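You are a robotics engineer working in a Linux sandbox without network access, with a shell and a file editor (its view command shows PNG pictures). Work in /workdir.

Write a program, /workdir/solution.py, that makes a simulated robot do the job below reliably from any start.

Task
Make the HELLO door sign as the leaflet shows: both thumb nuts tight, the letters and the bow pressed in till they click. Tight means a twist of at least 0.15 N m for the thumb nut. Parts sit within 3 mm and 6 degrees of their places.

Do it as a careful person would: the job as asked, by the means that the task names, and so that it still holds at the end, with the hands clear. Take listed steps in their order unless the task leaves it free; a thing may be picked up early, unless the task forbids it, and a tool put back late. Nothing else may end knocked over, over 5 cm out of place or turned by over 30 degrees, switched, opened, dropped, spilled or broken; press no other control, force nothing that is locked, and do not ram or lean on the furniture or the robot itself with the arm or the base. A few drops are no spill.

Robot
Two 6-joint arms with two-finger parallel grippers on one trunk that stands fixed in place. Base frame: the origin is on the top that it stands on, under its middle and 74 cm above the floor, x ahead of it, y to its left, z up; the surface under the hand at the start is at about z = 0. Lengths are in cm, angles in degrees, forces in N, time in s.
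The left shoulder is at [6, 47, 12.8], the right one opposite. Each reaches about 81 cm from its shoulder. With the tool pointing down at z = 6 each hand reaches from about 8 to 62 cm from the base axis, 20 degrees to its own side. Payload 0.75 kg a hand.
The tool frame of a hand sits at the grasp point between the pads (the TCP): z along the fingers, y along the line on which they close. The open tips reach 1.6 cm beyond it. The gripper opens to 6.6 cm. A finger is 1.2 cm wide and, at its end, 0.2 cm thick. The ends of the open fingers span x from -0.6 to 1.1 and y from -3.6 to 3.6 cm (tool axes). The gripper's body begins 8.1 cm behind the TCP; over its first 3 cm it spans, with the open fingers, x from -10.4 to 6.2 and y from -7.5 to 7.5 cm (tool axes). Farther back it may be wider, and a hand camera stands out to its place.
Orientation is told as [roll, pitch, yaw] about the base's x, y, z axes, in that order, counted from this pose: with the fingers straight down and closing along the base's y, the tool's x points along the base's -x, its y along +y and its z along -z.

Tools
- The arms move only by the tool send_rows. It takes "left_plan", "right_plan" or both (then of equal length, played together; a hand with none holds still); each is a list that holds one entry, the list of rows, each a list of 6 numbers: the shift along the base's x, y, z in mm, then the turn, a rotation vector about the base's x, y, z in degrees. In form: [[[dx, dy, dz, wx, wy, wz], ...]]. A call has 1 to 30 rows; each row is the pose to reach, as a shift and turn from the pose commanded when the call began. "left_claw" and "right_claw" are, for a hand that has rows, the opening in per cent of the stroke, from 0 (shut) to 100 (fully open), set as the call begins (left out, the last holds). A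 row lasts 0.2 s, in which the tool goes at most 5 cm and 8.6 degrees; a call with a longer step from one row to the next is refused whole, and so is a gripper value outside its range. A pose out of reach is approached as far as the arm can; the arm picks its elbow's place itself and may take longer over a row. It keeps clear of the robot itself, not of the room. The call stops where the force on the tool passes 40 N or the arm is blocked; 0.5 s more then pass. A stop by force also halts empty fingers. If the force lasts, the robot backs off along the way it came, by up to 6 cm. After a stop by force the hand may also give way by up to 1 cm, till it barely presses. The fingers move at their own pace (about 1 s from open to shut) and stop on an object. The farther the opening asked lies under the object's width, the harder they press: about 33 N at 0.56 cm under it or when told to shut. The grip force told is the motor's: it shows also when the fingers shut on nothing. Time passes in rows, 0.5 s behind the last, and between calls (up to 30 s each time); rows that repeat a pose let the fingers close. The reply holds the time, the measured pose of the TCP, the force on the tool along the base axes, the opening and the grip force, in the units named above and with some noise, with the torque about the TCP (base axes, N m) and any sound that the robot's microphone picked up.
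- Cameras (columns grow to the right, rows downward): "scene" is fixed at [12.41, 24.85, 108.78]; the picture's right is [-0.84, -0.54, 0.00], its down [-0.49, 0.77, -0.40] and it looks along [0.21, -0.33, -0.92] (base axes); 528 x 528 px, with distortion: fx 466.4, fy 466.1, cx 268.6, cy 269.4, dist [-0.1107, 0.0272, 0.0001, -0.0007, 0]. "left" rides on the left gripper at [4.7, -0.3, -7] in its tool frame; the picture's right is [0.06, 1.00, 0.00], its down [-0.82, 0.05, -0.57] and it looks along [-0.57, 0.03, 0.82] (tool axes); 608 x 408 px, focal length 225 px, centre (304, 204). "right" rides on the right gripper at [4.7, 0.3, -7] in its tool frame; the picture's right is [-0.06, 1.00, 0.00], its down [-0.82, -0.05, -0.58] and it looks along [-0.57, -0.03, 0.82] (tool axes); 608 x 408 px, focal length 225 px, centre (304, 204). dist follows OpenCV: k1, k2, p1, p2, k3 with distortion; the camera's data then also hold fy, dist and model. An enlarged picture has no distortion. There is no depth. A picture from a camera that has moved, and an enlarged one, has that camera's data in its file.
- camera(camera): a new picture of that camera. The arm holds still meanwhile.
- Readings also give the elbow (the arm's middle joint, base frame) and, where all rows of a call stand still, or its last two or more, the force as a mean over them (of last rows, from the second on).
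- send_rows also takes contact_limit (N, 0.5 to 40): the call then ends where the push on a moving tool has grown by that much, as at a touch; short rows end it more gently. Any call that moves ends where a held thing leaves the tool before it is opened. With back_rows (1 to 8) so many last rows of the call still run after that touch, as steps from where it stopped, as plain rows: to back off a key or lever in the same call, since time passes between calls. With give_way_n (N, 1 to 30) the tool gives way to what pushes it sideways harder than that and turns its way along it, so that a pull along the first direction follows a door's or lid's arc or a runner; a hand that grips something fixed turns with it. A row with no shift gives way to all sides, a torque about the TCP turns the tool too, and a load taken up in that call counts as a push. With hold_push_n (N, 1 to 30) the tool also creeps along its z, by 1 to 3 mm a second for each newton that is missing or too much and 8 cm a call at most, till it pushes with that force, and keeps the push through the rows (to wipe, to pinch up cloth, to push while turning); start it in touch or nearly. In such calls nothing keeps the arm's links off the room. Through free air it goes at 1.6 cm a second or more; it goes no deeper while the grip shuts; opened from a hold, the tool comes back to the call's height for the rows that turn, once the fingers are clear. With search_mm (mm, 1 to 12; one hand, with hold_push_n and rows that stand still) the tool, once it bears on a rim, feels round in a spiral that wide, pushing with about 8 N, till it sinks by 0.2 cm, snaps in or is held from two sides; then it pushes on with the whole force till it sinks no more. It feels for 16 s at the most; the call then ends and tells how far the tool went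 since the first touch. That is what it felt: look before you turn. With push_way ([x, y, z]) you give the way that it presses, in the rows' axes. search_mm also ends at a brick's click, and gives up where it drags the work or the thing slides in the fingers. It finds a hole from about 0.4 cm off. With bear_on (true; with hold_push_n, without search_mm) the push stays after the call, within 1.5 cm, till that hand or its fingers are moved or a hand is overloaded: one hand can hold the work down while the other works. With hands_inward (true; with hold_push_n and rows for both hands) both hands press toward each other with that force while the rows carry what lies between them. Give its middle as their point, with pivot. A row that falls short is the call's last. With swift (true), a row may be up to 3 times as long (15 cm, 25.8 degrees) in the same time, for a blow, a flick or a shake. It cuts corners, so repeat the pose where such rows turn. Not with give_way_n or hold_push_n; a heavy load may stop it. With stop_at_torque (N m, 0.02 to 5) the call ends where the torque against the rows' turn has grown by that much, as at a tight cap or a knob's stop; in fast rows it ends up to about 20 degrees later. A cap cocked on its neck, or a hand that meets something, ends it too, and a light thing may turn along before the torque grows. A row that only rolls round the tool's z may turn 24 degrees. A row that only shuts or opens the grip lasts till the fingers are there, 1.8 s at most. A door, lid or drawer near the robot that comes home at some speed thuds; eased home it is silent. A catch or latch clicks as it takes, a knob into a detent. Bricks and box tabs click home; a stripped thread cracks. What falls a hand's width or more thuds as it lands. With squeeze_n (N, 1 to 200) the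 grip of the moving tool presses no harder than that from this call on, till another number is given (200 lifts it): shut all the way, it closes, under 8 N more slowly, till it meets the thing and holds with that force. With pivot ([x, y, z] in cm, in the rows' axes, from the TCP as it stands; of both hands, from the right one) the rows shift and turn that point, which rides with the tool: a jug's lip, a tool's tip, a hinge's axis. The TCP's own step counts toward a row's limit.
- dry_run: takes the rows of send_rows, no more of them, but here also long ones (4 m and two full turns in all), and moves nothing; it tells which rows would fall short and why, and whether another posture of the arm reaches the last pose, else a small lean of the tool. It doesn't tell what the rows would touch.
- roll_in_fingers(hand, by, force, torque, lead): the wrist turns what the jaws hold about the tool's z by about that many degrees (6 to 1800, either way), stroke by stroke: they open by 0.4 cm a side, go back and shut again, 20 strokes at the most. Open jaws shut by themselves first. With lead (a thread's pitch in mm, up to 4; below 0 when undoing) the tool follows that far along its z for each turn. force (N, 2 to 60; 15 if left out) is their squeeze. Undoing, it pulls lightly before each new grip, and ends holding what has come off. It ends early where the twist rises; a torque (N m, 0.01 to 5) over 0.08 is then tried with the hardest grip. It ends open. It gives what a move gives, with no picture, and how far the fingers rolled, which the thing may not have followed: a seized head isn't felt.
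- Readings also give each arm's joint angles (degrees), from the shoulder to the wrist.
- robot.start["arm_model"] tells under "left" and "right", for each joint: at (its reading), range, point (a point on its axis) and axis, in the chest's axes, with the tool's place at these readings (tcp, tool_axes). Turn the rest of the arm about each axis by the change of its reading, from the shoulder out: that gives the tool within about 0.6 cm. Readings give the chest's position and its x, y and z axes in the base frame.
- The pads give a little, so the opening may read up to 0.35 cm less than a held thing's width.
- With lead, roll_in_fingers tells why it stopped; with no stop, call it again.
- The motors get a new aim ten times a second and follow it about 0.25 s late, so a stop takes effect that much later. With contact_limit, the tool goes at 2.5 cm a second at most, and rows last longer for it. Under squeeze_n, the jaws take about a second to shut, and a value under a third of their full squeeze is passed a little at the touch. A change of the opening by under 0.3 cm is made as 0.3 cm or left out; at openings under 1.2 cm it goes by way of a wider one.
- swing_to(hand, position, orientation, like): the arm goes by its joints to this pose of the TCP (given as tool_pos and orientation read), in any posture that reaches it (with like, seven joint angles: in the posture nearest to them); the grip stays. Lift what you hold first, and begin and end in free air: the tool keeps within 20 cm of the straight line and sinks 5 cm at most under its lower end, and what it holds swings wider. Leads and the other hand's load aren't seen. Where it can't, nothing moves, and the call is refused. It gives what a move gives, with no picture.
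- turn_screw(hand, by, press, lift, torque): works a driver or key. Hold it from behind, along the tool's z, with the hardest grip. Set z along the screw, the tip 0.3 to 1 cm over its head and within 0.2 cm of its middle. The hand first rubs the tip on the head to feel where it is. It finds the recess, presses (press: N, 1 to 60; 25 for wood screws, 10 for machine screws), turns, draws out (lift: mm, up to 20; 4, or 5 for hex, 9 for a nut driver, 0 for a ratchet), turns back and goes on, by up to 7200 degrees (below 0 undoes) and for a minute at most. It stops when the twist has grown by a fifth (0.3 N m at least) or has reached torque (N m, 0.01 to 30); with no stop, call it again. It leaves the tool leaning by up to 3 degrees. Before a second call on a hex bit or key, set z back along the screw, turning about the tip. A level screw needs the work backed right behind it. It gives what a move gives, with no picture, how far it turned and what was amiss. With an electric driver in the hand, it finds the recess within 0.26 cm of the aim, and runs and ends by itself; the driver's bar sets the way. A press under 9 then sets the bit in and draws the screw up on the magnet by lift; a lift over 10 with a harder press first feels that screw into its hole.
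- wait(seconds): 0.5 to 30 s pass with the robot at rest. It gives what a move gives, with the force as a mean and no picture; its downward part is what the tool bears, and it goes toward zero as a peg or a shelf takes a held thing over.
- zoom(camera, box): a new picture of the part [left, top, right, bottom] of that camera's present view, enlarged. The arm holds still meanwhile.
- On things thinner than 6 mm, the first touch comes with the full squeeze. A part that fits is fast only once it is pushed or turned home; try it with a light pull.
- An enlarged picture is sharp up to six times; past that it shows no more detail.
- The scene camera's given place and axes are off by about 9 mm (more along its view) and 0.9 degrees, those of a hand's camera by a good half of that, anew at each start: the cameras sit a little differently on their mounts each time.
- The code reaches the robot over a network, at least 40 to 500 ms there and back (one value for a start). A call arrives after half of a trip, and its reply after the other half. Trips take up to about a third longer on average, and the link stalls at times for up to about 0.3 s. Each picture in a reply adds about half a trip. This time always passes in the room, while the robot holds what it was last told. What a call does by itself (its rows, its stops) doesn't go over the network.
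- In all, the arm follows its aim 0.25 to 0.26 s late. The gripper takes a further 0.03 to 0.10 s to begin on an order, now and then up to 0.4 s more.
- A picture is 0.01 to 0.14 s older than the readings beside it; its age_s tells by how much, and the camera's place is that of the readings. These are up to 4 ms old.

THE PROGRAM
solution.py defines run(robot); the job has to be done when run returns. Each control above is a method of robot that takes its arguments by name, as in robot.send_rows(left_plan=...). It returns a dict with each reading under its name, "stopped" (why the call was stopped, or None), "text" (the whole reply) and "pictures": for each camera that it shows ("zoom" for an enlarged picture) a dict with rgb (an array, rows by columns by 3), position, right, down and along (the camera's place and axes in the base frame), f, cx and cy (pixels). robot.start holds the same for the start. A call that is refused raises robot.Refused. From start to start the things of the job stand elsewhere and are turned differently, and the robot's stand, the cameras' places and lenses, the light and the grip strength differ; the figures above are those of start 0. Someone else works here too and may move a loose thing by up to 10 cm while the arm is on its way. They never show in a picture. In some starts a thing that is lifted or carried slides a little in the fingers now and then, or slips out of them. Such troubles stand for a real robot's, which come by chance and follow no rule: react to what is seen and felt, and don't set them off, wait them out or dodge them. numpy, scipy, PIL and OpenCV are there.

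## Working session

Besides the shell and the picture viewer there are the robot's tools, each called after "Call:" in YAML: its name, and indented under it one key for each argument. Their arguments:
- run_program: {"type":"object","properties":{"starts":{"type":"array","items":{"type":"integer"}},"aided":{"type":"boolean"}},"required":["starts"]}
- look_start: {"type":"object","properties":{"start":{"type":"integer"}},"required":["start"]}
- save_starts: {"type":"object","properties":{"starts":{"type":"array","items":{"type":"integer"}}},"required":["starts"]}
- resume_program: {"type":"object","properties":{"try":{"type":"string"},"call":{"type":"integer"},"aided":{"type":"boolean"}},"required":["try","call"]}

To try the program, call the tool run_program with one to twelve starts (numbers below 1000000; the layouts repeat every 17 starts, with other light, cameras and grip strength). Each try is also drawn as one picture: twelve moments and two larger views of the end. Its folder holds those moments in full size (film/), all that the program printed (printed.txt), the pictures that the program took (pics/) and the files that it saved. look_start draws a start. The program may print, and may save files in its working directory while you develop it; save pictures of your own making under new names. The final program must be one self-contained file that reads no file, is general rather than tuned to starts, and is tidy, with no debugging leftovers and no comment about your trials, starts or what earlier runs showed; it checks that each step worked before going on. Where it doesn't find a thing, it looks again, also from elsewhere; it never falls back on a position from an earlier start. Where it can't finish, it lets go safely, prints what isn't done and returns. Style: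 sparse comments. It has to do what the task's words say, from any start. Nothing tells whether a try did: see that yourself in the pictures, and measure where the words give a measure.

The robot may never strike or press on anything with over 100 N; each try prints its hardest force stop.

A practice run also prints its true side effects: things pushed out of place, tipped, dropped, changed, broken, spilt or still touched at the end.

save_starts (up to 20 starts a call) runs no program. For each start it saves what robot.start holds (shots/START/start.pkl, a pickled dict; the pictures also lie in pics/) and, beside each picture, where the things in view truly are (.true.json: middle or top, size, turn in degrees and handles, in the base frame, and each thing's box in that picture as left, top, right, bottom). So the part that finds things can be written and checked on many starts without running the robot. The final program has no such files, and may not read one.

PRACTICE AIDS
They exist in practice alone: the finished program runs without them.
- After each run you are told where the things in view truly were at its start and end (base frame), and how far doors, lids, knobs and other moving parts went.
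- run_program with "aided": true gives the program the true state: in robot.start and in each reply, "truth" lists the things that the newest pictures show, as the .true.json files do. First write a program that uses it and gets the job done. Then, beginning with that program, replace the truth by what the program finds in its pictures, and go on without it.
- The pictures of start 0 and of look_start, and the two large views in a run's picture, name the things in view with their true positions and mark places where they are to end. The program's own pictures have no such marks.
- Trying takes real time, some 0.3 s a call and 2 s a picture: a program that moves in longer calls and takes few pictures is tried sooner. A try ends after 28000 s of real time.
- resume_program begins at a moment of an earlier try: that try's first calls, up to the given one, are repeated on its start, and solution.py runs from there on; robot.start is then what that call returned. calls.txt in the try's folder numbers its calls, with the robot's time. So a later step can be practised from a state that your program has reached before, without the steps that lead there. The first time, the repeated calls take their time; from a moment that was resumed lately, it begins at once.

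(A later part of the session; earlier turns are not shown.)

```bash
cd /workdir && sed -n 1,330p src/f_job.py
```

```text
# ---------------------------------------------------------------- the job

SWEEP, TIGHT = 160 * DEG, 0.28
KINDS = {"right": [["nut"], list(LETTERS)], "left": [["plank"], ["leaf"], ["bow"]]}


def viewpoint(at, height, yaw):
    """A pose from which the camera has the point in the clear band beyond the fingers."""
    back = 4.7 - (height + 7) * np.tan(12 * DEG)
    return tool_down(np.array([at[0], at[1], at[2] + height]) + rot(Z * yaw) @ X * back, yaw)


def kin(name):
    return list(LETTERS) if name in GLYPHS else [name]


class Goal:
    """Where a part may be set down; `fitted` is its name if that is its seat."""

    def __init__(self, T, fitted=None, cost=0.0):
        self.T, self.fitted, self.cost = T, fitted, cost


class Job:
    def __init__(self, robot):
        self.robot = robot
        self.left, self.right = Arm(robot, "left"), Arm(robot, "right")
        self.overview = Picture(robot.start["pictures"]["scene"])
        self.scene_fix = np.eye(4)
        self.round = None
        self.loose, self.placed = [], []

    # ---- getting about

    def rest(self, arm):
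        at = arm.shoulder * (1, 1, 0) + (28, 4 * np.sign(arm.shoulder[1]), 22)
        if norm(arm.tool[:3, 3] - at) > 3:
            self.rise(arm)
            arm.swing(tool_down(at, 0))

    def headroom(self, arm, T):
        """The pose, raised as far as the arm can till the hand and its load pass over all that lies about."""
        missing = max((7.3 if arm.load else 9.4) - arm.extent(T)[1], 0)
        return next((U for U in (raised(T, by) for by in np.linspace(missing, 0, 5)) if arm.solve(U) is not None), T)

    def rise(self, arm):
        over = self.headroom(arm, arm.tool)
        if over[2, 3] > arm.tool[2, 3] + 0.5:
            arm.line(over, pace=0.7 if arm.load else 1)

    def travel(self, arm, T, opening=None):
        """Up, across and down; the other arm makes room first."""
        if arm.solve(T) is None:
            return False
        over, pace = self.headroom(arm, T), 0.7 if arm.load else 1
        self.rest(self.left if arm is self.right else self.right)
        self.rise(arm)
        return arm.swing(over, opening, pace) and (over[2, 3] < T[2, 3] + 0.01 or arm.line(T, pace=pace))

    def pose_cost(self, arm, T):
        """How awkward a pose is for the arm; infinite where it can't be taken."""
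        body = apply(T, BODY)
        q = arm.solve(T) if body[:, 2].min() > 3.5 else None
        if q is None or arm.solve(T @ pose(-Z * 3), q) is None:
            return np.inf
        along, up, height = apply(inv(self.round), body).T
        into_leaflet = np.minimum(up - 17.5 - 0.5 * height, 27 - np.abs(along)).max()
        stretch = norm(apply(T, -Z * WRIST) - arm.shoulder)
        return (max(into_leaflet, 0) ** 2 / 2 + max(stretch - 55, 0) ** 2 / 4 + max(abs(q[5]) / DEG - 150, 0) / 10
                + (lean(T) / (25 * DEG)) ** 2)

    # ---- the round

    def scene(self, at=None, size=None):
        if at is None:
            pic = Picture(self.robot.camera(camera="scene")["pictures"]["scene"])
        else:
            frame = self.overview.box_round(level_ring(circle(size, 12) + at[:2], ROUND_TOP))
            pic = Picture(self.robot.zoom(camera="scene", box=frame)["pictures"]["zoom"])
        pic.pose = self.scene_fix @ pic.given
        return pic

    def survey(self, in_the_way=None):
        """Finds the round with the scene camera, which from then on is taken to be right about it."""
        if in_the_way:
            self.rest(in_the_way)
        for _ in range(3):
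            found = find_round(self.scene())
            pic = self.scene(found.T[:3, 3], 19)
            found = turn_round(pic, found.T, self.round, self.placed)
            log("survey", round(found.share, 2), found.T[:3, 3], heading(found.T) / DEG)  #dbg
            if found.share > 0.5:
                middle = pic.on_level(pic.project(found.T[:3, 3]), ROUND_TOP)
                self.overview.pose = pose(middle - found.T[:3, 3]) @ self.scene_fix @ self.overview.given
                self.scene_fix = pose(middle - found.T[:3, 3]) @ self.scene_fix
                return self.move_round(flat(*middle, heading(found.T)))
            self.rest(self.left)
            self.rest(self.right)
        raise Trouble("the round is not to be seen")

    def move_round(self, T):
        for part in self.placed:
            part.T = T @ inv(self.round) @ part.T
        self.round = T

    def calibrate(self, arm):
        """Learns where the camera sits and how the readings err, from pictures of the fingers and the round."""
        inward = unit((self.round[:3, 3] - arm.shoulder) * (1, 1, 0))
        reach = min(norm((self.round[:3, 3] - arm.shoulder)[:2]), 53)
        at = arm.shoulder * (1, 1, 0) + inward * reach + Z * 13
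        out = np.arctan2(inward[1], inward[0])
        for back in (4, 9, 14):
            self.travel(arm, tool_down(at - inward * back, out), 2.6)
            narrow = arm.picture()
            arm.grip(STROKE)
            share = arm.calibrate_mount([arm.picture(), narrow])
            log(arm.side, "mount", round(share, 2), gap(arm.nominal_mount, arm.mount))  #dbg
            if share > 0.6:
                break
        for turned, aside in ((0, 0), (70, 8), (-70, -8), (35, -4), (-35, 4)):
            if len(arm.sightings) == 3:
                break
            if turned:
                arm.swing(tool_down(at - inward * 2 + np.cross(Z, inward) * aside, out + turned * DEG))
            pic = arm.picture()
            sights = [Sight(pic, shape) for shape in (DISC, STUDS, PEG)]
            sd = [2, 2, 1, 0.08, 0.08, 0.08]
            tries = [self.round] + slide(sights[:1], self.round, 4, np.array([-8, -4, 0, 4, 8]) * DEG, 2)
            found = max((fit(sights, fit(sights[:1], T, sd, (30, 20, 12, 6), self.round).T, sd, (6, 3, 3), self.round)
                         for T in tries), key=lambda f: f.share)
            log(arm.side, "round", round(found.share, 2), found.count, G6(self.round, found.T), found.sd[3:] / DEG)  #dbg
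            show(sights, found.T)  #dbg
            if found.share > 0.6:
                arm.calibrate_joints(pic, found.T, self.round)
        log(arm.side, "offsets", arm.offsets / DEG, arm.shift)  #dbg
        if not arm.sightings:
            raise Trouble(f"the {arm.side} hand's camera doesn't show the round")

    def covers(self):
        return [(SLAB if p.name == "plank" else p.shape, p.T) for p in self.placed]

    def see_round(self, pic, covers):
        """Follows the round, which lies loose, and what is fixed on it. Tells whether it was seen."""
        for off in (0.3, 2.0):
            sights = [Sight(pic, shape, covers + self.covers()) for shape in (DISC, STUDS, PEG)]
            tries = [self.round] if off < 1 else slide(sights[:1], self.round, 3, np.arange(-9, 10, 3) * DEG, 3)
            found = max((fit(sights, T, [off, off, 0.1, 0.003, 0.003, off / 15], (14, 8, 4, 3)) for T in tries), key=lambda f: f.share)
            show(sights, found.T, "round")  #dbg
            log("round", round(found.share, 2), found.count, G6(self.round, found.T), found.sd / ([1] * 3 + [DEG] * 3))  #dbg
            if found.share > 0.7 and found.count > 50:
                self.move_round(flat(*found.T[:3, 3], heading(found.T)))
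                return True
        return False

    def see_sign(self, pic, goal, covers, whole=False):
        """The shift that brings the goal to where the picture shows the plank, or the whole sign."""
        sights = [Sight(pic, SHAPES["plank"], covers + self.covers()[1:], inv(goal) @ self.placed[0].T)]
        if whole:
            sights += [Sight(pic, DISC, covers + self.covers(), inv(goal) @ self.round)]
            sights += [Sight(pic, p.shape, covers, inv(goal) @ p.T) for p in self.placed if p.name in GLYPHS]
        reach = int(pic.f / 50) + 4
        found = fit(sights, goal, [0.15, 0.15, 0.1, 0.002, 0.002, 0.01], (reach, reach // 2 + 1, 4, 3), spacing=3)
        show(sights, found.T, "sign")  #dbg
        log("sign", round(found.share, 2), found.count, G6(goal, found.T), found.sd / ([1] * 3 + [DEG] * 3))  #dbg
        return flat(*found.T[:3, 3], heading(found.T)) @ inv(goal) if found.share > 0.5 else np.eye(4)

    def see_mouth(self, name, goal, pic, covers):
        """The goal, set right by what an enlarged picture shows of the stud or the peg."""
        if name == "nut":
            sights = [Sight(pic, STUD_END, covers, pose(-Z * PLANK_TOP))]
        else:
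            sights = [Sight(pic, shape, covers, inv(goal) @ self.round) for shape in PEG_CLOSE[name]]
        reach = int(pic.f / 50) + 4
        found = fit(sights, goal, [0.15, 0.15, 0.03, 0.002, 0.002, 0.002], (reach, reach // 2 + 1, 4, 3), spacing=3)
        show(sights, found.T, "mouth")  #dbg
        log("mouth", round(found.share, 2), found.count, G6(goal, found.T), found.sd / ([1] * 3 + [DEG] * 3))  #dbg
        return flat(*found.T[:3, 3], heading(goal)) if found.share > 0.5 else goal

    # ---- the loose parts

    def ground(self, point):
        """The height at which a loose part would lie there. None behind the round, where the leaflet shows printed ones."""
        along, up, _ = apply(inv(self.round), point)
        if np.hypot(along, up) < ROUND_RADIUS:
            return ROUND_TOP + PLANK_TOP * bool(self.placed and abs(up - STUD_Y) < 3.5)
        if -30 < up < (20.5 if abs(along) < 22 else 32) and abs(along) < 62:
            return BOARD_TOP

    def notice(self, pic, names, at, span, least=0.72):
        for part in search(pic, names, at, span, self.ground):
            self.remember(part, least)

    def remember(self, part, least):
        names = kin(part.name)
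        if part.score > least and all(norm(part.middle - p.middle) > 2 for p in self.placed if p.name in names):
            same = [p for p in self.known(names) if norm((p.middle - part.middle)[:2]) < LYING[p.name][0]]
            if all(part.score > p.score for p in same):
                self.loose = [p for p in self.loose if p not in same] + [part]

    def known(self, names):
        """The loose parts of these names: first those on the round, where they are in the way, and the clearest."""
        on_round = lambda p: norm((p.middle - self.round[:3, 3])[:2]) < ROUND_RADIUS
        return sorted((p for p in self.loose if p.name in names), key=lambda p: -p.score - 0.3 * on_round(p))

    def look_round(self, name):
        """Looks for parts with the scene camera, then with the hands' cameras, until this one is found."""
        likely = self.right if kin(name) in KINDS["right"] else self.left
        kinds = KINDS[likely.side]
        for arm in (likely, self.left if likely is self.right else self.right):
            side = 1 if arm is self.right else -1
            self.rest(arm)
            at = apply(self.round, (31 * side, 0, 0))
            pic = self.scene(at, 25)
            for kind in kinds:
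                self.notice(pic, kind, at, 26)
            for along, up in ((38, 0), (25, 0), (45, -12), (45, 12), (25, 14), (25, -14), (8, 0), (8, -16), (0, 8)):
                if self.known([name]):
                    log("known", [(p.name, round(p.score, 2), p.middle.round(1)) for p in self.loose])  #dbg
                    return
                at = apply(self.round, (along * side, up, 0))
                if self.travel(arm, viewpoint(at, 25, side * np.pi / 2), STROKE):
                    pic = arm.picture()
                    keep(pic, "look", name=name, at=at)  #dbg
                    for kind in kinds:
                        self.notice(pic, kind, at, 24)
        if not self.known([name]):
            raise Trouble(f"no {name} is to be seen")

    def look_at(self, arm, at, height, yaw):
        """A picture from over the point, turned as near this way as the arm likes."""
        views = []
        for turned in np.array([0, 30, -30, 60, -60, 90, -90, 130, -130, 180]) * DEG:
            T = pose(rot(Z * (yaw + turned)) @ X * -1.5) @ viewpoint(at, height, yaw + turned) @ turn(Y * 10 * DEG)
            views.append((self.pose_cost(arm, T) + 2 * abs(turned), T))
        cost, T = min(views, key=lambda view: view[0])
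        if cost == np.inf:
            out = (at - arm.shoulder) * (1, 1, 0)
            T = viewpoint(arm.shoulder * (1, 1, 0) + unit(out) * min(norm(out), 50), height + 3, np.arctan2(out[1], out[0]))
        self.travel(arm, T, STROKE)
        return arm.picture()

    def inspect(self, arm, part, G):
        """Looks at a part from over it. Returns what lies there now, and the picture."""
        half = LYING[part.name][0]
        pic = self.look_at(arm, part.middle, 9 + 0.6 * half, heading(part.T @ G @ pose(R=DOWN)))
        self.loose.remove(part)
        self.notice(pic, kin(part.name), part.middle, 13, 0.66)
        found = fit_part([pic], part.name, part.T, 1.2)
        self.remember(Part(part.name, found.T, (judge(pic, part.name, found.T) + found.share) / 2), 0.66)
        keep(pic, "inspect", part=(part.name, part.T))  #dbg
        near = [p for p in self.known([part.name]) if norm(p.middle - part.middle) < half + 1]
        log("inspect", part.name, part.middle, [(p.name, round(p.score, 2), p.middle, round(lean(p.T) / DEG)) for p in near])  #dbg
        return (near[0] if near else None), pic

    # ---- fetching

    def plan(self, arm, part, goals):
        """The best grasp from which the arm can take the part to one of the goals, and its cost."""
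        others = [p for p in self.loose + self.placed if p is not part and norm(p.middle - part.middle) < 20]
        best = None, np.inf
        for G, cost in grasps(part.name):
            if cost >= best[1]:
                break
            fingers = apply(part.T @ G, finger_points(open_for(part.name)))
            cost += sum(12 * max(0.4 - distance_to(p, fingers), 0) for p in others)
            cost += self.pose_cost(arm, part.T @ G)
            if cost < best[1]:
                cost += self.best_goal(arm, goals, squared(part.name, inv(G)))[1]
            if cost < best[1]:
                best = G, cost
        return best

    def best_goal(self, arm, goals, held):
        """Of the goals, the pose best reached with the part held so, and its cost."""
        best = goals[0].T, np.inf
        for goal in goals:
            if goal.cost < best[1] and (goal.fitted != "nut" or lean(held) < 7 * DEG):
                T = goal.T @ inv(held)
                cost = goal.cost + max(self.pose_cost(arm, U) for U in [T] + ([self.beside(goal.fitted, T)] if goal.fitted else []))
                best = min(best, (goal.T, cost), key=lambda b: b[1])
        return best

    def beside(self, name, T):
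        """Where the hand waits to see both the part and its seat, which it reaches at pose T."""
        (back, down), clear = ENTRY[name][3:]
        return pose(Z * clear - T[:3, 0] * back - self.round[:3, 1] * down) @ T

    def stages(self, name, taker, goals):
        """Ways to lay the part on the free half of the round, from where the taker can bring it to a goal."""
        between = apply(inv(self.round), (self.left.shoulder + self.right.shoulder) / 2 + X * 23)[0]
        room, up, turns, lying = STAGE[name]
        others, stages = [p for p in self.loose if p.name != name], []
        for along in np.clip(between, -room, room) * np.array([1, 0.4]):
            for S in spins(turns):
                T = self.round @ pose((along, up, 0)) @ S @ lying
                cost = abs(along) / room + sum(12 * max(1 - distance_to(p, apply(T, SHAPES[name].a)), 0) for p in others)
                stages.append(Goal(T, cost=cost + (0 if name == "nut" else min(self.plan(taker, Part(name, T), goals)[1], 30))))
        return sorted(stages, key=lambda goal: goal.cost)

    def fetch(self, arm, name, goals):
        """Gets such a part into the hand, by way of the round if need be."""
        staged = False
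        for _ in range(10):
            if not self.known([name]):
                self.look_round(name)
            part = self.known([name])[0]
            giver, aims = arm, goals
            G, cost = self.plan(arm, part, goals)
            if cost > (30 if staged else 9):
                aims = self.stages(name, arm, goals)
                giver, (G, cost) = min(((a, self.plan(a, part, aims)) for a in (self.right, self.left)),
                                       key=lambda way: (way[1][1], norm(part.middle - way[0].shoulder)))
            part, pic = self.inspect(giver, part, pose(R=DOWN) if G is None else G)
            if part and self.pick(giver, part, aims, pic):
                if aims is goals:
                    return
                self.stage(giver, aims)
                staged = True
        raise Trouble(f"the {name} could not be picked up")

    def pick(self, arm, part, goals, first):
        """Takes the part up. Tells whether it is in the hand."""
        name = part.name
        G, cost = self.plan(arm, part, goals)
        if G is None or not arm.swing(part.T @ G @ pose(-Z * 3.2), open_for(name)):
            part.score -= 0.2
            return False
        pic = arm.picture(apply(part.T, FRAME[name] * 1.25) if name in FRAME else None)
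```

```bash
cd /workdir && sed -n 330,625p src/f_job.py
```

```text
        pic = arm.picture(apply(part.T, FRAME[name] * 1.25) if name in FRAME else None)
        found = fit_close(pic, name, part.T, [0.25, 0.25, 0.25, 0.07, 0.07, 0.05], [Sight(first, part.shape)] if name != "nut" else [])
        log("pre-grasp", name, round(cost, 1), round(found.share, 2), G6(part.T, found.T), round(lean(found.T) / DEG, 1), apply(found.T, part.shape.middle)[2], rotvec(G @ pose(R=DOWN)) / DEG)  #dbg
        keep(pic, "pre", part=(name, found.T))  #dbg
        if found.share < 0.45:
            part.score -= 0.2
            return False
        T = part.T = found.T
        if lean(T) < 3 * DEG:
            T = pose(part.middle, align(T[:3, 2], Z) @ T[:3, :3]) @ pose(-part.shape.middle)
        arm.settle(T @ G @ pose(-Z * 2), 0.15, 2)
        arm.line(T @ G, pace=0.5)
        arm.settle(T @ G, 0.13, 5)
        log("at grasp", G6(T @ G, arm.tool))  #dbg
        held = squared(name, inv(arm.tool) @ T)
        arm.grip(0, rows=7, squeeze_n=200)
        log("gripped", arm.opening, G6(T @ G, arm.tool))  #dbg
        if not fills(name, arm.opening):
            self.let_go(arm, name)
            return False
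        self.loose.remove(part)
        arm.load, arm.held = name, held
        arm.line(raised(arm.tool, 3.5), pace=0.6)
        return True

    def in_hand(self, arm, pic):
        """Measures where the load sits in the fingers now. Tells whether it shows there."""
        name = arm.load
        sd = [0.2, 0.05, 0.2, 0.01, 0.03, 0.02] if name == "bow" else [0.2, 0.2, 0.2, 0.04, 0.04, 0.04]
        found = fit_close(pic, name, pic.tool @ arm.held, sd, form=squash(name, pic.opening))
        log("in hand", name, round(found.share, 2), found.count, G6(arm.held, inv(pic.tool) @ found.T), found.sd[3:] / DEG)  #dbg
        if found.share > 0.55:
            arm.held = inv(pic.tool) @ found.T
        return found.share > 0.55

    def stage(self, arm, stages):
        """Lays the load down on the round."""
        T = self.best_goal(arm, stages, arm.held)[0] @ inv(arm.held)
        self.travel(arm, self.headroom(arm, T))
        pic = arm.picture()
        self.in_hand(arm, pic)
        goal, cost = self.best_goal(arm, stages, arm.held)
        if cost < np.inf:
            T = goal @ inv(arm.held)
            arm.swing(self.headroom(arm, T), pace=0.7)
        arm.line(raised(T, 0.6), pace=0.5)
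        arm.line(raised(T, -0.1), pace=0.3, free=False)
        log("staged", G6(T, arm.tool))  #dbg
        self.loose.append(Part(arm.load, arm.carried, 0.99))
        self.let_go(arm, arm.load)

    def let_go(self, arm, name):
        arm.unload()
        arm.grip(max(open_for(name), arm.opening), rows=4)
        arm.line(arm.tool @ pose(-Z * 4), pace=0.6, free=False)

    # ---- fitting

    def enter(self, arm, name, seat):
        """Brings the load into the mouth of its seat. Returns its goal, or None."""
        mouth, within, half, _, clear = ENTRY[name]
        twin = inv(seat()) @ self.best_goal(arm, [Goal(seat() @ S, name) for S in twins(name)], arm.held)[0]
        load = lambda: [(SLAB if name == "plank" else SHAPES[name], arm.carried @ squash(name, arm.opening))]
        for attempt in range(6):
            view = self.beside(name, seat() @ twin @ inv(arm.held))
            if attempt:
                arm.line(raised(arm.tool, max(view[2, 3] - arm.tool[2, 3], 0)), pace=0.4, free=False)
            near = norm(gap(arm.tool, view)[:3]) < 5 and attempt
            if not (arm.swing(view, pace=0.7) if near else self.travel(arm, view)):
                continue
            wide = close = arm.picture()
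            if not self.see_round(wide, load()):
                self.survey(arm)
                continue
            goal = seat() @ twin
            if name != "plank":
                close = arm.picture(np.r_[apply(arm.carried, FRAME[name]), apply(goal, level_ring(box(3.2, 3.2), mouth / 2))])
            keep(close, "enter", held=arm.held, goal=goal, name=name)  #dbg
            if not self.in_hand(arm, close) or self.best_goal(arm, [Goal(goal, name)], arm.held)[1] > 35:
                break
            if name in GLYPHS:
                self.placed[0].T = self.see_sign(wide, goal, load()) @ self.placed[0].T
                goal = seat() @ twin
            elif name != "plank":
                goal = self.see_mouth(name, goal, close, load())
                before = self.see_sign(wide, goal, load(), True)
                arm.line(raised(goal @ inv(arm.held), clear - 0.3))
            if name != "plank":
                arm.line_up(raised(goal, mouth), 4 * within, half)
                close = arm.picture(apply(goal, FRAME[name] * ((2, 1.3, 1) if name in GLYPHS else (1.2, 1.2, 2))))
                if not self.in_hand(arm, close):
                    continue
                moved = self.see_sign(close, goal, load()) if name in GLYPHS else self.see_sign(arm.picture(), goal, load(), True) @ inv(before)
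                log("HOVER", name, G6(goal, moved @ goal))  #dbg
                goal = moved @ goal
            astray = within * np.sqrt(max(attempt - 1, 0)) * rot(Z * 2.4 * attempt) @ X
            if arm.line_up(raised(goal @ pose(astray), mouth), within, half) and self.sink(arm, goal[2, 3] + mouth):
                log("ENTERED", name, attempt, G6(goal, arm.carried))  #dbg
                return goal

    def sink(self, arm, rim):
        """Lowers the load onto the rim of its seat, and feels for the way in if it stays there. Tells whether it went in."""
        ways = [lambda: arm.lower(rim - 0.6), lambda: arm.lower(rim - 1.0)]
        for way in ways + ([] if arm.load in ("plank", "nut") else [arm.feel]):
            way()
            depth = rim - arm.carried[2, 3]
            log("PECK", arm.load, round(depth, 2), arm.carried[:2, 3], arm.force)  #dbg
            if depth > (0.13 if arm.load == "nut" else 0.22):
                return True
        return False

    def slide_down(self, arm, goal):
        """Lets a load that has entered down to its seat, or as far as it goes freely, and leaves it there."""
        for _ in range(3):
            height = arm.carried[2, 3] - goal[2, 3]
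            if height < 0.15:
                break
            arm.line(raised(arm.tool, -height - 0.3), pace=0.25, free=False)
        log("down", G6(goal, arm.carried), arm.force)  #dbg
        self.let_go(arm, arm.load)

    def seated(self, arm, name, goal):
        """The part's pose, if a picture shows it in its seat."""
        expected = raised(goal, 0.4 * (name == "nut"))
        pic = arm.picture(apply(expected, FRAME[name] * 1.25) if name in FRAME else None)
        found = fit_close(pic, name, expected, [0.3, 0.3, 0.4, 0.03, 0.03, 0.03])
        miss = gap(goal, found.T)
        log("seated?", name, round(found.share, 2), found.count, G6(goal, found.T))  #dbg
        keep(pic, "seated", goal=goal, name=name)  #dbg
        if found.share > 0.55 and norm(miss[:2]) < (0.8 if name == "nut" else 0.45) and -0.3 < miss[2] < PROUD[name]:
            if lean(found.T) < (1.5 if name == "plank" else 8) * DEG:
                return found.T

    def lay(self, arm, name, goal):
        T = self.seated(arm, name, goal)
        if T is None:
            raise Slip
        return flat(*T[:2, 3], goal[2, 3], heading(T))

    def click(self, arm, name, goal):
        """Presses the part with the fingertips, harder and harder, till it is heard to snap in."""
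        x, opening, top = PRESS[name]
        for _ in range(3):
            T = self.seated(arm, name, goal)
            if arm.snapped:
                return goal
            if T is None:
                break
            poses = [pose(apply(T, (x, 0, top)), (goal @ S)[:3, :3] @ DOWN) @ pose((-PAD[0], 0, -TIP)) for S in spins(2)]
            T = min(poses, key=lambda U: self.pose_cost(arm, U) + 2 * norm(gap(arm.tool, U)[3:]))
            arm.swing(raised(T, 1.5), opening)
            arm.settle(raised(T, 0.5), 0.12, 3)
            arm.lower(T[2, 3] - 0.6)
            for force in (14, 22, 30, 36, 44):
                if not arm.snapped:
                    arm.press(force)
            log("SNAPPED", arm.snapped, G6(T, arm.tool))  #dbg
            arm.line(raised(arm.tool, 3), pace=0.6, free=False)
            arm.grip(open_for(name))
        if arm.snapped:
            return goal
        raise Slip

    def screw(self, arm, name, goal):
        """Runs a nut that sits on its stud down with the wrist, stroke by stroke, till it is tight."""
        tight = False
        for _ in range(16):
            if not arm.load:
                T = self.seated(arm, name, goal)
                if T is None:
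                    break
                goal = flat(*T[:2, 3], goal[2, 3], 0)
                if tight and T[2, 3] < goal[2, 3] + 0.35:
                    self.let_go(arm, name)
                    return goal
                T = tool_down(goal[:3, 3] + Z * (0.75 + TIP), heading(arm.tool @ pose(R=DOWN)))
                if arm.tool[2, 3] > T[2, 3] + 1:
                    arm.swing(raised(T, 3), 4.4)
                    arm.settle(raised(T, 2.2), 0.15, 2)
                arm.settle(T, 0.14, 3)
                arm.grip(0, rows=4, squeeze_n=26)
            arm.unload()
            arm.lower(arm.tool[2, 3] - 0.4)
            tight = self.stroke(arm)
            centred = arm.opening > HOLDS[name][0] - 0.28
            log("stroke", tight, centred)  #dbg
            arm.grip(4.4, rows=1)
            if not centred:
                arm.line(raised(arm.tool, 3), pace=0.6, free=False)
            if not tight:
                arm.roll(-SWEEP, 24 * DEG)
        raise Slip

    def stroke(self, arm):
        """Turns the nut as far as the wrist goes. Tells whether it got tight."""
        gripped = lambda: arm.opening > HOLDS["nut"][0] - 0.28
        while arm.aim[5] < SWEEP - 15 * DEG and gripped():
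            if arm.roll(min(arm.aim[5] + SWEEP + 2 * DEG, SWEEP), 8 * DEG, stop_at_torque=0.08) and arm.twist() < 0.17:
                arm.roll(arm.aim[5] - 2 * DEG, 8 * DEG)
                continue
            for turns in range(10):
                if not gripped() or arm.aim[5] > SWEEP + 8 * DEG:
                    break
                arm.roll(arm.aim[5] + 5 * DEG, 3 * DEG, 0, squeeze_n=200)
                twist = arm.twist()
                arm.grip(None, rows=1)
                twist = (twist + arm.twist()) / 2
                log("twist", round(twist, 2), round(arm.q[5] / DEG), arm.opening)  #dbg
                if twist > TIGHT or turns > 1 and twist < 0.13:
                    arm.roll(arm.q[5] - 0.3 * DEG, 8 * DEG)
                    if twist > TIGHT:
                        return True
                    break
        return False

    def install(self, name, seat, finish):
        """Fetches a part and fits it; whenever it gets away, finds it again and goes on from there."""
        goal = None
        for _ in range(7):
            nearer = norm(seat()[:3, 3] - self.right.shoulder) - norm(seat()[:3, 3] - self.left.shoulder)
            arm = self.left if nearer > (0 if name == "nut" else 3) else self.right
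            goals = [Goal(seat() @ S, name) for S in twins(name)]
            try:
                if goal is None:
                    self.fetch(arm, name, goals)
                    checkpoint(self, f"held{len(self.placed)}")  #dbg
                    arm.snapped = False
                    goal = self.enter(arm, name, seat)
                    if goal is None:
                        self.stage(arm, self.stages(name, arm, goals))
                        continue
                    if name != "nut":
                        self.slide_down(arm, goal)
                return self.placed.append(Part(name, finish(arm, name, goal)))
            except Slip:
                log("SLIP", name)  #dbg
                goal = self.recover(name, seat, arm)
        raise Trouble(f"the {name} won't go into its place")

    def recover(self, name, seat, fitter):
        """Looks for a part that got away: in its seat, which is then returned, and under the hand that lost it."""
        arm = next((a for a in (self.left, self.right) if a.load), fitter)
        at = arm.tool[:3, 3]
        at[2] = self.ground(at) or BOARD_TOP
        self.let_go(arm, name)
        yaw, height = heading(arm.tool @ pose(R=DOWN)), 0.6 * LYING[name][0]
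        if arm is fitter and norm((at - seat()[:3, 3])[:2]) < 6:
            for _ in range(2):
                if self.see_round(self.look_at(arm, seat()[:3, 3], 7 + height, yaw), [(SHAPES[name], seat())]):
                    break
                self.survey(arm)
            if self.seated(arm, name, seat()) is not None:
                return seat()
        for turned in (0, np.pi / 2, -np.pi / 2):
            pic = self.look_at(arm, at, 12 + height, yaw + turned)
            keep(pic, "lost", name=name, at=at)  #dbg
            self.notice(pic, kin(name), at, 15, 0.66)
            if any(norm(p.middle - at) < 15 for p in self.known([name])):
                break

    def steps(self):
        on_round = lambda *at: lambda: self.round @ pose(at)
        pocket = lambda slot: lambda: self.placed[0].T @ pose(((slot - 2) * LETTER_PITCH, 0, PLANK_TOP - POCKET_DEPTH))
        return ([("plank", on_round(0, STUD_Y, 0), self.lay)]
                + [("nut", on_round(side * STUD_X, STUD_Y, PLANK_TOP), self.screw) for side in (1, -1)]
                + [(name, pocket(slot), self.click) for slot, name in enumerate("HELLO")]
                + [("leaf", on_round(0, PEG_Y, 0), self.lay), ("bow", on_round(0, PEG_Y, BOW_SEAT), self.click)])

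    def build(self):
        self.survey()
        for arm in (self.right, self.left):
            self.calibrate(arm)
        for name, seat, finish in self.steps():
            checkpoint(self, f"step{len(self.placed)}")  #dbg
            self.install(name, seat, finish)

    def leave(self):
        """Lays down whatever is still held, and takes the hands away."""
        for arm in (self.left, self.right):
            try:
                if arm.load:
                    arm.lower(self.ground(arm.tool[:3, 3]) or 0)
                    self.let_go(arm, arm.load)
            except Slip:
                arm.unload()
            self.rest(arm)


def run(robot):
    job = Job(robot)
    try:
        job.build()
        print("The sign is made.")
    except (Trouble, robot.Refused) as trouble:
        print(f"Stopped: {trouble}. Not fitted:", ", ".join(name for name, *_ in job.steps()[len(job.placed):]))
    job.leave()
```

```bash
cd /workdir && cat src/c_shapes.py src/e_find.py; cat dbg.py; cat x13.py
```

```text
# ---------------------------------------------------------------- the parts (x reads along the sign, y up the sign)

PINK, BROWN, WHITE = (0.6, -1.2, 0.6), (0.8, -1.3, 0.3), (-0.3, 0.1, 0.6)
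GREEN, YELLOW, DARK = (-1.1, 0.9, 0.0), (0.45, 0.35, -0.8), (-0.3, -0.3, -0.1)
WOOD = (0.3, 0.0, -0.7)


def level_ring(ring, z):
    return np.c_[ring, np.full(len(ring), z)]


def walls(lower, upper):
    return [[[lower[i - 1], lower[i], upper[i], upper[i - 1]]] for i in range(len(lower))]


def prism(ring, z0, z1, holes=()):
    """Faces of an upright prism; ring and holes run anticlockwise."""
    rings = [np.array(ring, float)] + [np.array(h, float)[::-1] for h in holes]
    faces = [[level_ring(r, z1) for r in rings], [level_ring(r[::-1], z0) for r in rings]]
    for r in rings:
        faces += walls(level_ring(r, z0), level_ring(r, z1))
    return faces


def lathe(profile, sides, at=(0, 0)):
    """Faces of a turned body, from (radius, z) pairs going up."""
    rings = [level_ring(circle(r, sides) + at, z) for r, z in profile]
    faces = [[rings[-1]], [rings[0][::-1]]]
    for lower, upper in zip(rings, rings[1:]):
        faces += walls(lower, upper)
    return faces


def circle(radius, sides):
    a = np.arange(sides) * 2 * np.pi / sides
    return radius * np.c_[np.cos(a), np.sin(a)]


def box(w, h, cut=0.0):
    w, h = w / 2, h / 2
    half = [(w - cut, -h), (w, cut - h), (w, h - cut), (w - cut, h)] if cut else [(w, -h), (w, h)]
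    return np.r_[half, -np.array(half)]


def grown(ring, by):
    ring = np.array(ring, float)
    d = np.roll(ring, -1, 0) - ring
    n = d[:, ::-1] * (1, -1) / np.linalg.norm(d, axis=1)[:, None]
    before = np.roll(n, 1, 0)
    return ring + by * (n + before) / (1 + (n * before).sum(1))[:, None]


def strip(a, b):
    return [[[a[i], a[i + 1], b[i + 1], b[i]]] for i in range(len(a) - 1)]


def mirrored(sheets, axis):
    return sheets + [[np.array(f[0]) * (1 - 2 * axis)] for f in sheets]


BOARD_TOP, ROUND_TOP, ROUND_RADIUS = 0.9, 2.1, 15.4
STUD_X, STUD_Y, STUD_TOP, PEG_Y, PEG_TOP = 13.1, -2.0, 2.1, 8.5, 1.8
PLANK_TOP, POCKET_DEPTH, LETTER_PITCH, LETTER_TOP = 1.2, 0.44, 4.2, 1.7
NUT_TOP, HUB_TOP, BOW_TOP, BOW_SEAT = 2.2, 1.55, 3.72, 0.22

H_HALF = np.array([(-1.8, -2.2), (-0.75, -2.2), (-0.75, -0.525), (0.75, -0.525), (0.75, -2.2), (1.8, -2.2)])
E_HALF = np.array([(-1.8, -2.2), (1.8, -2.2), (1.8, -1.3), (-0.75, -1.3), (-0.75, -0.45), (1.3, -0.45)])
GLYPHS = {"H": np.r_[H_HALF, -H_HALF],
          "E": np.r_[E_HALF, E_HALF[::-1] * (1, -1)],
          "L": np.array([(-1.8, -2.2), (1.8, -2.2), (1.8, -1.15), (-0.75, -1.15), (-0.75, 2.2), (-1.8, 2.2)]),
          "O": box(3.6, 4.4, 0.9)}


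def letter_shape(name):
    return Shape(prism(GLYPHS[name], 0, LETTER_TOP, [box(1.5, 2.3, 0.3)] if name == "O" else []), PINK)


PLANK_SIDE = np.c_[np.linspace(-14.8, 14.8, 9), np.full(9, -2.9)]
SLAB = Shape(prism(np.r_[PLANK_SIDE, -PLANK_SIDE], 0, PLANK_TOP), BROWN)


def plank_shape():
    ring = np.r_[PLANK_SIDE, -PLANK_SIDE]
    pockets = [(grown(GLYPHS[name], 0.06) + ((i - 2) * LETTER_PITCH, 0))[::-1] for i, name in enumerate("HELLO")]
    faces = [[level_ring(r, PLANK_TOP) for r in [ring] + pockets]]
    faces += walls(level_ring(ring, 0), level_ring(ring, PLANK_TOP))
    for r in pockets:
        faces += walls(level_ring(r, PLANK_TOP - POCKET_DEPTH), level_ring(r, PLANK_TOP))
    return Shape(faces, BROWN)


def leaf_shape():
    half = np.array([(0, 0), (0.156, 0.213), (0.447, 0.329), (0.747, 0.246), (1, 0)])
    blade = np.r_[half, half[-2:0:-1] * (1, -1)]
    leaves = [[np.c_[3 * blade @ rot(Z * angle)[:2, :2].T + (x, 0), 0.5 + 0.12 * blade[:, 0]]]
              for x, angle in ((6.42, 0), (5.63, 0.741), (3.81, 0.941), (1.87, 1.1))]
    stem = [[level_ring(box(14, 0.3), 0.5)]]
    sheets = stem + mirrored(leaves[:1] + mirrored(leaves[1:], Y), X)
    return Shape(prism(box(2.55, 2.55), 0, HUB_TOP, [box(1.47, 1.47)]), GREEN, sheets)


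def bow_shape():
    """The origin is at the tip of the pin."""
    rings = [level_ring(box(1.69 - inset, 1.9 - inset, 0.28), z)
             for inset, z in ((0.32, 1.92), (0, 2.13), (0, 3.51), (0.32, BOW_TOP))]
    knot = [[rings[-1]], [rings[0][::-1]]] + sum((walls(a, b) for a, b in zip(rings, rings[1:])), [])
    x = np.array([0.6, 2.53, 3.57, 4.23, 4.6, 4.37, 3.62, 2.57, 0.6])
    z = np.array([2.81, 3.6, 3.84, 3.6, 2.99, 2.19, 1.87, 2.12, 2.93])
    loop = strip(np.c_[x, -0.515 - 0.1835 * x, z], np.c_[x, 0.442 + 0.379 * x, z])
    inner = [(0.1, -0.8, 2.6), (0.46, -2, 2.24), (0.9, -3.2, 2.4), (1.38, -4.49, 2.44)]
    outer = [(0.83, -0.6, 2.61), (1.69, -1.7, 2.25), (2.52, -2.7, 2.35), (3.37, -3.74, 2.45)]
    tail = strip(inner[:3], outer[:3]) + [[inner[2:] + [(2.36, -3.56, 2.31)] + outer[:1:-1]]]
    return Shape(knot, YELLOW, mirrored(loop + tail, X))


def nut_shape():
    return Shape(lathe([(0.8, 0), (1.28, 0.35), (1.28, 1.76), (0.89, NUT_TOP)], 16), YELLOW)


def knurl_shapes():
    """The nut from close by: its outline, and those of its cone and its top."""
    star = circle(1, 48) * np.tile([1, 0.95], 24)[:, None]
    foot, neck, top = (level_ring(star * r, z) for r, z in ((1.3, 0.35), (1.3, 1.76), (0.9, NUT_TOP)))
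    cone = [[top]] + walls(neck, top)
    return [Shape(faces, None) for faces in (cone + walls(foot, neck), cone, [[top]])]


def round_shapes():
    grooves = [[(side * (np.sqrt(ROUND_RADIUS ** 2 - y * y) - 0.7), y, 0) for side in (-1, 1)]
               for y in (11.5, 7, 2.5, -6.5, -11)]
    stud = [(0.26, 0), (0.26, STUD_TOP - 0.12), (0.17, STUD_TOP)]
    return (Shape([[level_ring(circle(ROUND_RADIUS, 96), 0)]], WHITE, lines=grooves),
            Shape(lathe(stud, 12, (-STUD_X, STUD_Y)) + lathe(stud, 12, (STUD_X, STUD_Y)), DARK),
            Shape(prism(box(1.35, 1.35) + (0, PEG_Y), 0, PEG_TOP), WOOD))


BLADE = np.array([(-2.3, 0.607, -4.4), (-0.128, 0, 1.6), (0.858, 0, 1.6), (0.858, 0.174, 1.6), (1.81, 2.435, -3.3),
                  (1.77, 9, -3.45), (-2.3, 9, -4.4)])
KNUCKLE = np.array([(-2.3, 0.6, -4.4), (3.08, 0.45, -5.22), (3.08, 9, -5.22), (-2.3, 9, -4.4)])
PALM = np.array([(-2.3, -9, -4.4), (-2.3, 9, -4.4), (-2.3, 9, -8), (-2.3, -9, -8)])


def finger_shape(opening, whole=False):
    sheets = mirrored([[ring + Y * opening / 2] for ring in ([BLADE, KNUCKLE] if whole else [BLADE])], Y)
    return Shape([], DARK, sheets + ([[PALM]] if whole else []))


DISC, STUDS, PEG = round_shapes()
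SHAPES = {"plank": plank_shape(), "nut": nut_shape(), "leaf": leaf_shape(), "bow": bow_shape(),
          **{name: letter_shape(name) for name in GLYPHS}}
CLOSE = {"plank": [SHAPES["plank"]], "nut": knurl_shapes(), "bow": [SHAPES["bow"]],
         **{name: [SHAPES[name], Shape(SHAPES[name].faces[:1], None, weight=0.5)] for name in ("leaf", *GLYPHS)}}
STUD_END = Shape(lathe([(0.25, PLANK_TOP), (0.25, STUD_TOP - 0.1), (0.17, STUD_TOP)], 12), None)
PEG_END = Shape([[level_ring(box(1.35, 1.35) + (0, PEG_Y), PEG_TOP)]], None)
PEG_CLOSE = {"leaf": [PEG, PEG_END], "bow": [PEG_END, Shape([[level_ring(box(0.56, 0.56) + (0, PEG_Y), PEG_TOP)]], None)]}


# ---------------------------------------------------------------- finding things

RIM = Shape(DISC.faces, WHITE)


def find_round(pic):
    """The round's middle, wherever it lies on the table."""
    fits = []
    for x in (25, 45):
        for y in (-30, -10, 10, 30):
            near = slide([Sight(pic, RIM)], flat(x, y, ROUND_TOP, 0), 16)[0]
            near = pose(pic.on_level(pic.project(near[:3, 3]), ROUND_TOP))
            fits.append(fit([Sight(pic, RIM)], near, [3, 3, 1.5, 0.015, 0.015, 0.01], (8, 4, 3)))
    return max(fits, key=lambda f: f.share * min(f.count, 50))


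def turn_round(pic, T, before, placed):
    """The round's whole pose, by its grooves, studs and peg, or by the parts placed on it when it lay as before."""
    sd = [1, 1, 1.5, 0.01, 0.01, 0.1]
    T = fit([Sight(pic, RIM)], T, sd[:5] + [0.001], (12, 6, 3)).T
    marks = [Sight(pic, SLAB if p.name == "plank" else p.shape, offset=inv(before) @ p.T) for p in placed]
    marks += [Sight(pic, PEG), Sight(pic, STUDS)]

    def score(U):
        return sum(s.residuals(U, 4)[1].mean() for s in marks if s.measure(U, 5, 3))

    turns = sorted((T @ turn(Z * a * DEG) for a in range(0, 360, 3)), key=score)[-3:]
    return max((fit(marks + [Sight(pic, DISC)], U, sd, (6, 4, 3)) for U in turns), key=lambda f: f.share)


LETTERS = "HELO"
# half length, turns to try, and ways to lie (tilt about x and y, height of the origin over the ground)
LYING = {"plank": (15, range(0, 360, 6), [(0, 0, 0)]),
         "leaf": (9.5, range(0, 180, 10), [(0, 0, 0)]),
         "bow": (5, range(0, 360, 20), [(26, 0, 0), (14, 20, 0), (14, -20, 0), (-45, 0, 0)]),
         "nut": (1.5, [0], [(0, 0, 0)]),
         "H": (2.9, range(0, 180, 15), [(0, 0, 0)]), "O": (2.9, range(0, 180, 15), [(0, 0, 0)]),
         "E": (2.9, range(0, 360, 15), [(0, 0, 0)]), "L": (2.9, range(0, 360, 15), [(0, 0, 0)])}


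def tint_map(view, name):
    """The part's tint over its usual level in the view, within the range that a part shows."""
    level = np.log(view.smooth + 10) @ SHAPES[name].tint
    if name == "nut":
        glint = int(2.2 * view.f / view.pose[2, 3]) | 1
        level = cv2.morphologyEx(level, cv2.MORPH_CLOSE, cv2.getStructuringElement(cv2.MORPH_ELLIPSE, (glint, glint)))
    clear = (view.hidden == 0) & (view.smooth.max(2) > 22)
    usual = np.percentile(level[clear], 35) if clear.any() else 0
    return np.where(clear, np.clip(level - usual, -0.1, 0.45), 0).astype(np.float32)


def likeness(level, figure, margin):
    """How much the map looks like the figure on a plain ground, for each place of the figure's box."""
    support = np.zeros_like(figure)
    cv2.fillConvexPoly(support, cv2.boxPoints(cv2.minAreaRect(cv2.findNonZero(figure))).round().astype(np.int32), 1)
    support = cv2.dilate(support, cv2.getStructuringElement(cv2.MORPH_ELLIPSE, (2 * margin + 1,) * 2))
    x, y, w, h = cv2.boundingRect(support)
    figure, support = (m[y:y + h, x:x + w].astype(np.float32) for m in (figure, support))
    support /= support.sum()
    share = (figure * support).sum()
    mean, square, together = (cv2.matchTemplate(a, b, cv2.TM_CCORR) for a, b in
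                              ((level, support), (level ** 2, support), (level, (figure - share) * support)))
    score = together / np.sqrt(share * (1 - share) * (np.maximum(square - mean ** 2, 0) + 0.04 ** 2) + 1e-9)
    return score, (x, y)


class Part:
    def __init__(self, name, T, score=0.0):
        self.name, self.T, self.score = name, T, score

    @property
    def shape(self):
        return SHAPES[self.name]

    @property
    def middle(self):
        return apply(self.T, self.shape.middle)


def judge(pic, name, T):
    """How well a part at this pose explains the colours round it, up to 1."""
    half = LYING[name][0]
    view = pic.plan(apply(T, SHAPES[name].middle), 1.5 * half + 3, 0.06 + half / 60)
    figure = SHAPES[name].draw(np.zeros_like(view.hidden), view, T)
    if (figure & view.hidden).sum() >= 0.6 * figure.sum():
        return 0.0
    score, (x, y) = likeness(tint_map(view, name), figure & ~view.hidden, 6)
    return float(score[y, x])


def identify(pic, names, at, span):
    """The part, out of those named, that the picture shows within span of this point."""
    half = LYING[names[0]][0]
    cell = 0.08 + half / 35
    view = pic.plan(at, 1.25 * half + span + 1.5, cell)
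    level = tint_map(view, names[0])
    guesses = []
    for name in names:
        shape = SHAPES[name]
        for tx, ty, _ in LYING[name][2]:
            for yaw in LYING[name][1]:
                T = flat(*at, yaw * DEG) @ turn(np.array([tx, ty, 0]) * DEG) @ pose(-shape.middle)
                score, corner = likeness(level, shape.draw(np.zeros_like(view.hidden), view, T), 4)
                _, best, _, place = cv2.minMaxLoc(score)
                guesses.append((best, name, pose(np.r_[(np.array(place) - corner) * (cell, -cell), 0]) @ T))
    guesses.sort(key=lambda g: -g[0])
    parts = []
    for best, name, T in guesses[:5]:
        if best > max(0.35, guesses[0][0] - 0.12):
            found = fit_part([pic], name, T, 0.5)
            parts.append(Part(name, found.T, (judge(pic, name, found.T) + found.share) / 2))
    return max(parts, key=lambda p: p.score, default=Part(names[0], pose(at)))


def fit_part(pics, name, T, off):
    """Fits a lying part whose outline may be off by so many cm."""
    shape, half = SHAPES[name], LYING[name][0]
    centre = pose(shape.middle)
    tilt = 0.25 if name == "bow" else min(0.15, 0.6 / half)
    reach = int(np.clip(off * pics[-1].f / norm(pics[-1].pose[:3, 3] - T[:3, 3]), 4, 24))
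    found = fit([Sight(pic, shape, offset=inv(centre)) for pic in pics], T @ centre,
                [1, 1, 0.7, tilt, tilt, 0.01 if name == "nut" else 0.3], (reach, reach * 2 // 3 + 1, 4, 3), spacing=3)
    found.T = found.T @ inv(centre)
    return found


def fit_close(pic, name, T, sd, more=(), form=np.eye(4)):
    """Fits a part that is seen from close by; where it has slipped from T, looks round there."""
    centre = pose(SHAPES[name].middle * Z)
    sights = [Sight(pic, shape) for shape in CLOSE[name]] + list(more)
    for sight in sights:
        sight.offset = inv(centre) @ form
    reach, sd = int(pic.f / 40) + 4, np.array(sd)
    spins = [turn(Z * a * DEG) for a in ((0, -5, 5) if name == "nut" else (0,))]
    found = max((fit(sights, T @ centre @ S, sd, (reach, reach // 2 + 1, 4, 3)) for S in spins), key=lambda f: f.share)
    if found.share < 0.8:
        moved = slide([Sight(pic, SHAPES[name], offset=inv(centre) @ form)], T @ centre, 1.5)[0]
        found = max([found] + [fit(sights, moved @ S, 3 * sd, (2 * reach, reach, reach // 2 + 1, 4, 3)) for S in spins],
                    key=lambda f: f.share)
    show([s for s in sights if s.pic is pic], found.T, name)  #dbg
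    found.T = found.T @ inv(centre)
    return found


def search(pic, names, at, span, ground):
    """All parts of these names that the picture shows within span of this point, where there is ground for them."""
    half = LYING[names[0]][0]
    size, cell = min(half / 1.7, 3), 0.3
    at = np.array([at[0], at[1], BOARD_TOP + 0.8])
    view = pic.plan(at, span + 3, cell)
    level = tint_map(view, names[0])
    spots = cv2.GaussianBlur(level, (0, 0), size / cell) - cv2.GaussianBlur(level, (0, 0), 2.5 * size / cell)
    top = (spots == cv2.dilate(spots, np.ones((int(half / cell) | 1,) * 2))) & (spots > 0.025)
    places = [view.on_level(ij[::-1], at[2]) for ij in np.argwhere(top)[np.argsort(-spots[top])]]
    places = [pic.on_level(pic.project(p), ground(p) + 0.8) for p in places if ground(p)][:9 if half < 4 else 3]
    parts = []
    for part in sorted((identify(pic, names, p, 0.6 * half) for p in places), key=lambda p: -p.score):
        if part.score > 0.6 and ground(part.middle) and all(norm(part.middle - p.middle) > half for p in parts):
            parts.append(part)
    return parts


import pickle as _pickle
np.set_printoptions(precision=2, suppress=True, linewidth=200)
_D = dict(n=0, t=0.0, k=0, truth={})
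_logf, _tracef = open("log.txt", "w"), open("trace.pkl", "wb")


def log(*a):
    print(f"[{_D['n']} {_D['t']:.0f}s]", *[round(x, 2) if isinstance(x, float) else x for x in a], file=_logf, flush=True)


def trace(*a):
    _pickle.dump((_D["n"],) + a, _tracef); _tracef.flush()


def show(sights, T, name=""):
    pic = sights[0].pic
    im = pic.rgb.astype(np.uint8).copy()
    im[sights[0].mask > 0, 2] = 110
    for s in sights:
        if not s.measure(T, 3, 5):
            continue
        miss, w, J = s.residuals(T, 1.2)
        for p, m, ww in zip(pic.project(apply(T, s.P)), miss, w):
            c = (0, 255, 0) if ww > 0 and abs(m) < 1 else (0, 200, 255) if ww > 0 and abs(m) < 2 else (255, 0, 0)
            cv2.circle(im, tuple((p * 8).astype(int)), 8, c, -1, cv2.LINE_AA, 3)
    _D["k"] += 1
    cv2.imwrite(f"o{_D['n']:04d}_{_D['k']:03d}{name}.jpg", im[..., ::-1])


def keep(pic, tag, **more):
    _D["k"] += 1
    d = {k: v for k, v in pic.__dict__.items() if k != "smooth" and not k.startswith("_")}
    d["rgb"] = pic.rgb.astype(np.uint8)
    _pickle.dump((d, more), open(f"k{_D['n']:04d}_{_D['k']:03d}_{tag}.pkl", "wb"))


class Logged:
    def __init__(s, r):
        s._r = r; s.start = r.start; s.Refused = r.Refused
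        s._f = open("log.pkl", "wb"); s._put("start", {}, r.start)

    def _put(s, name, kw, r):
        r = dict(r)
        r["pictures"] = {c: {k: v for k, v in p.items() if k != "rgb"} for c, p in r.get("pictures", {}).items()}
        _D["t"] = r.get("time", _D["t"])
        if "truth" in r:
            _D["truth"] = r["truth"]
        _pickle.dump((name, kw, r), s._f); s._f.flush()

    def __getattr__(s, name):
        def f(**kw):
            _D["n"] += 1
            r = getattr(s._r, name)(**kw); s._put(name, kw, r)
            extra = [l for l in r.get("text", "").split("\n") if l and not l.startswith(("time", "left_", "right_", "chest", "right joints allow", "left joints allow", "stops so far"))]
            if extra and name not in ("camera", "zoom"):
                log("  <" + name + ">", " | ".join(extra)[:300])
            return r
        return f


def _freeze(x):
    if isinstance(x, (Job, Arm, Part, Picture)):
        return {"__c": type(x).__name__, **{k: _freeze(v) for k, v in x.__dict__.items() if k not in ("robot", "rgb", "smooth", "hidden")}}
    if isinstance(x, list):
        return [_freeze(v) for v in x]
    if isinstance(x, dict):
        return {k: _freeze(v) for k, v in x.items()}
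    return x


def _thaw(x, robot):
    if isinstance(x, dict) and "__c" in x:
        o = object.__new__(globals()[x["__c"]])
        o.__dict__.update({k: _thaw(v, robot) for k, v in x.items() if k != "__c"})
        if x["__c"] in ("Job", "Arm"):
            o.robot = robot
        return o
    if isinstance(x, list):
        return [_thaw(v, robot) for v in x]
    if isinstance(x, dict):
        return {k: _thaw(v, robot) for k, v in x.items()}
    return x


def checkpoint(job, tag, **more):
    log("checkpoint", tag)
    _pickle.dump((_D["n"], _freeze(job), more), open(f"cp_{tag}.pkl", "wb"))


def restore(robot):
    import base64
    n, job, more = _pickle.loads(base64.b64decode(_CP))
    _D["n"] = n
    return _thaw(job, robot), more


def truth(robot, camera="scene"):
    r = robot.camera(camera=camera)
    log("truth", [(t["name"][:10], t["centre"], t["yaw"], t["tilt"]) for t in r.get("truth", []) if "board" not in t["name"]])


def G6(A, B):
    return gap(A, B) / ([1] * 3 + [DEG] * 3)
def run(robot):
    j=Job(robot); j.survey()
    j.calibrate(j.right)
    a=j.right; j.rest(a)
    rng=np.random.default_rng(int(abs(j.round[1,3])*1e4)); out=[]
    for k in range(70):
        r,b=rng.uniform(11,24),rng.uniform(-40,70)*DEG
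        T=pose(a.shoulder*(1,1,0)+(r*np.cos(b),r*np.sin(b),rng.choice([2.5,6,12])),rot(np.r_[rng.normal(0,12,2),0]*DEG)@rot(Z*rng.uniform(-np.pi,np.pi))@DOWN)
        q=a.solve(T)
        if q is None: continue
        A=a.chain(a.aim)[0]; rows=[]
        for s in (.25,.5,.75,1):
            B=a.chain(a.q+(q-a.q)*s)[0]; rows.append(np.r_[(B[:3,3]-A[:3,3])*10,rotvec(B[:3,:3]@A[:3,:3].T)/DEG])
        try: rep=robot._r.dry_run(right_plan=[np.round(rows,2).tolist()])['text']
        except Exception as e: rep='EXC '+str(e)
        out.append((B,q,rep))
    _pickle.dump(out,open('dry.pkl','wb'))
    j.look_round('O')
    for rep in range(2):
      for p in list(j.loose):
        if p.name in ('plank','leaf','bow') or p not in j.loose: continue
        try:
            aims=[Goal(p.T)]
            G,c=j.plan(a,p,aims)
            if c>6: continue
            p,pic=j.inspect(a,p,G)
            if not (p and j.pick(a,p,aims,pic)): continue
            j.rise(a); at=a.carried; name=a.load; a.unload()
            a.line(pose((1.5,2,0))@turn(Z*0)@a.tool,a.opening+0.45); a.grip(STROKE)
            pic=j.look_at(a,at[:3,3]*(1,1,0)+Z,13,heading(a.tool@pose(R=DOWN)))
            t=[x for x in _D['truth'] if 'letter' in x['name'] or 'nut' in x['name']]
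            t=min(t,key=lambda x:norm(np.array(x['centre'][:2])-at[:2,3]))
            log('DROP',name,round(at[2,3],1),t['name'][:5],np.round(np.array(t['centre'])-at[:3,3]*(1,1,0),1),t['tilt'])
            keep(pic,'drop',truth=t,name=name)
            j.notice(pic,kin(name),at[:3,3],10,0.66)
        except Slip:
            log('SLIP'); a.unload()
    j.leave()
```

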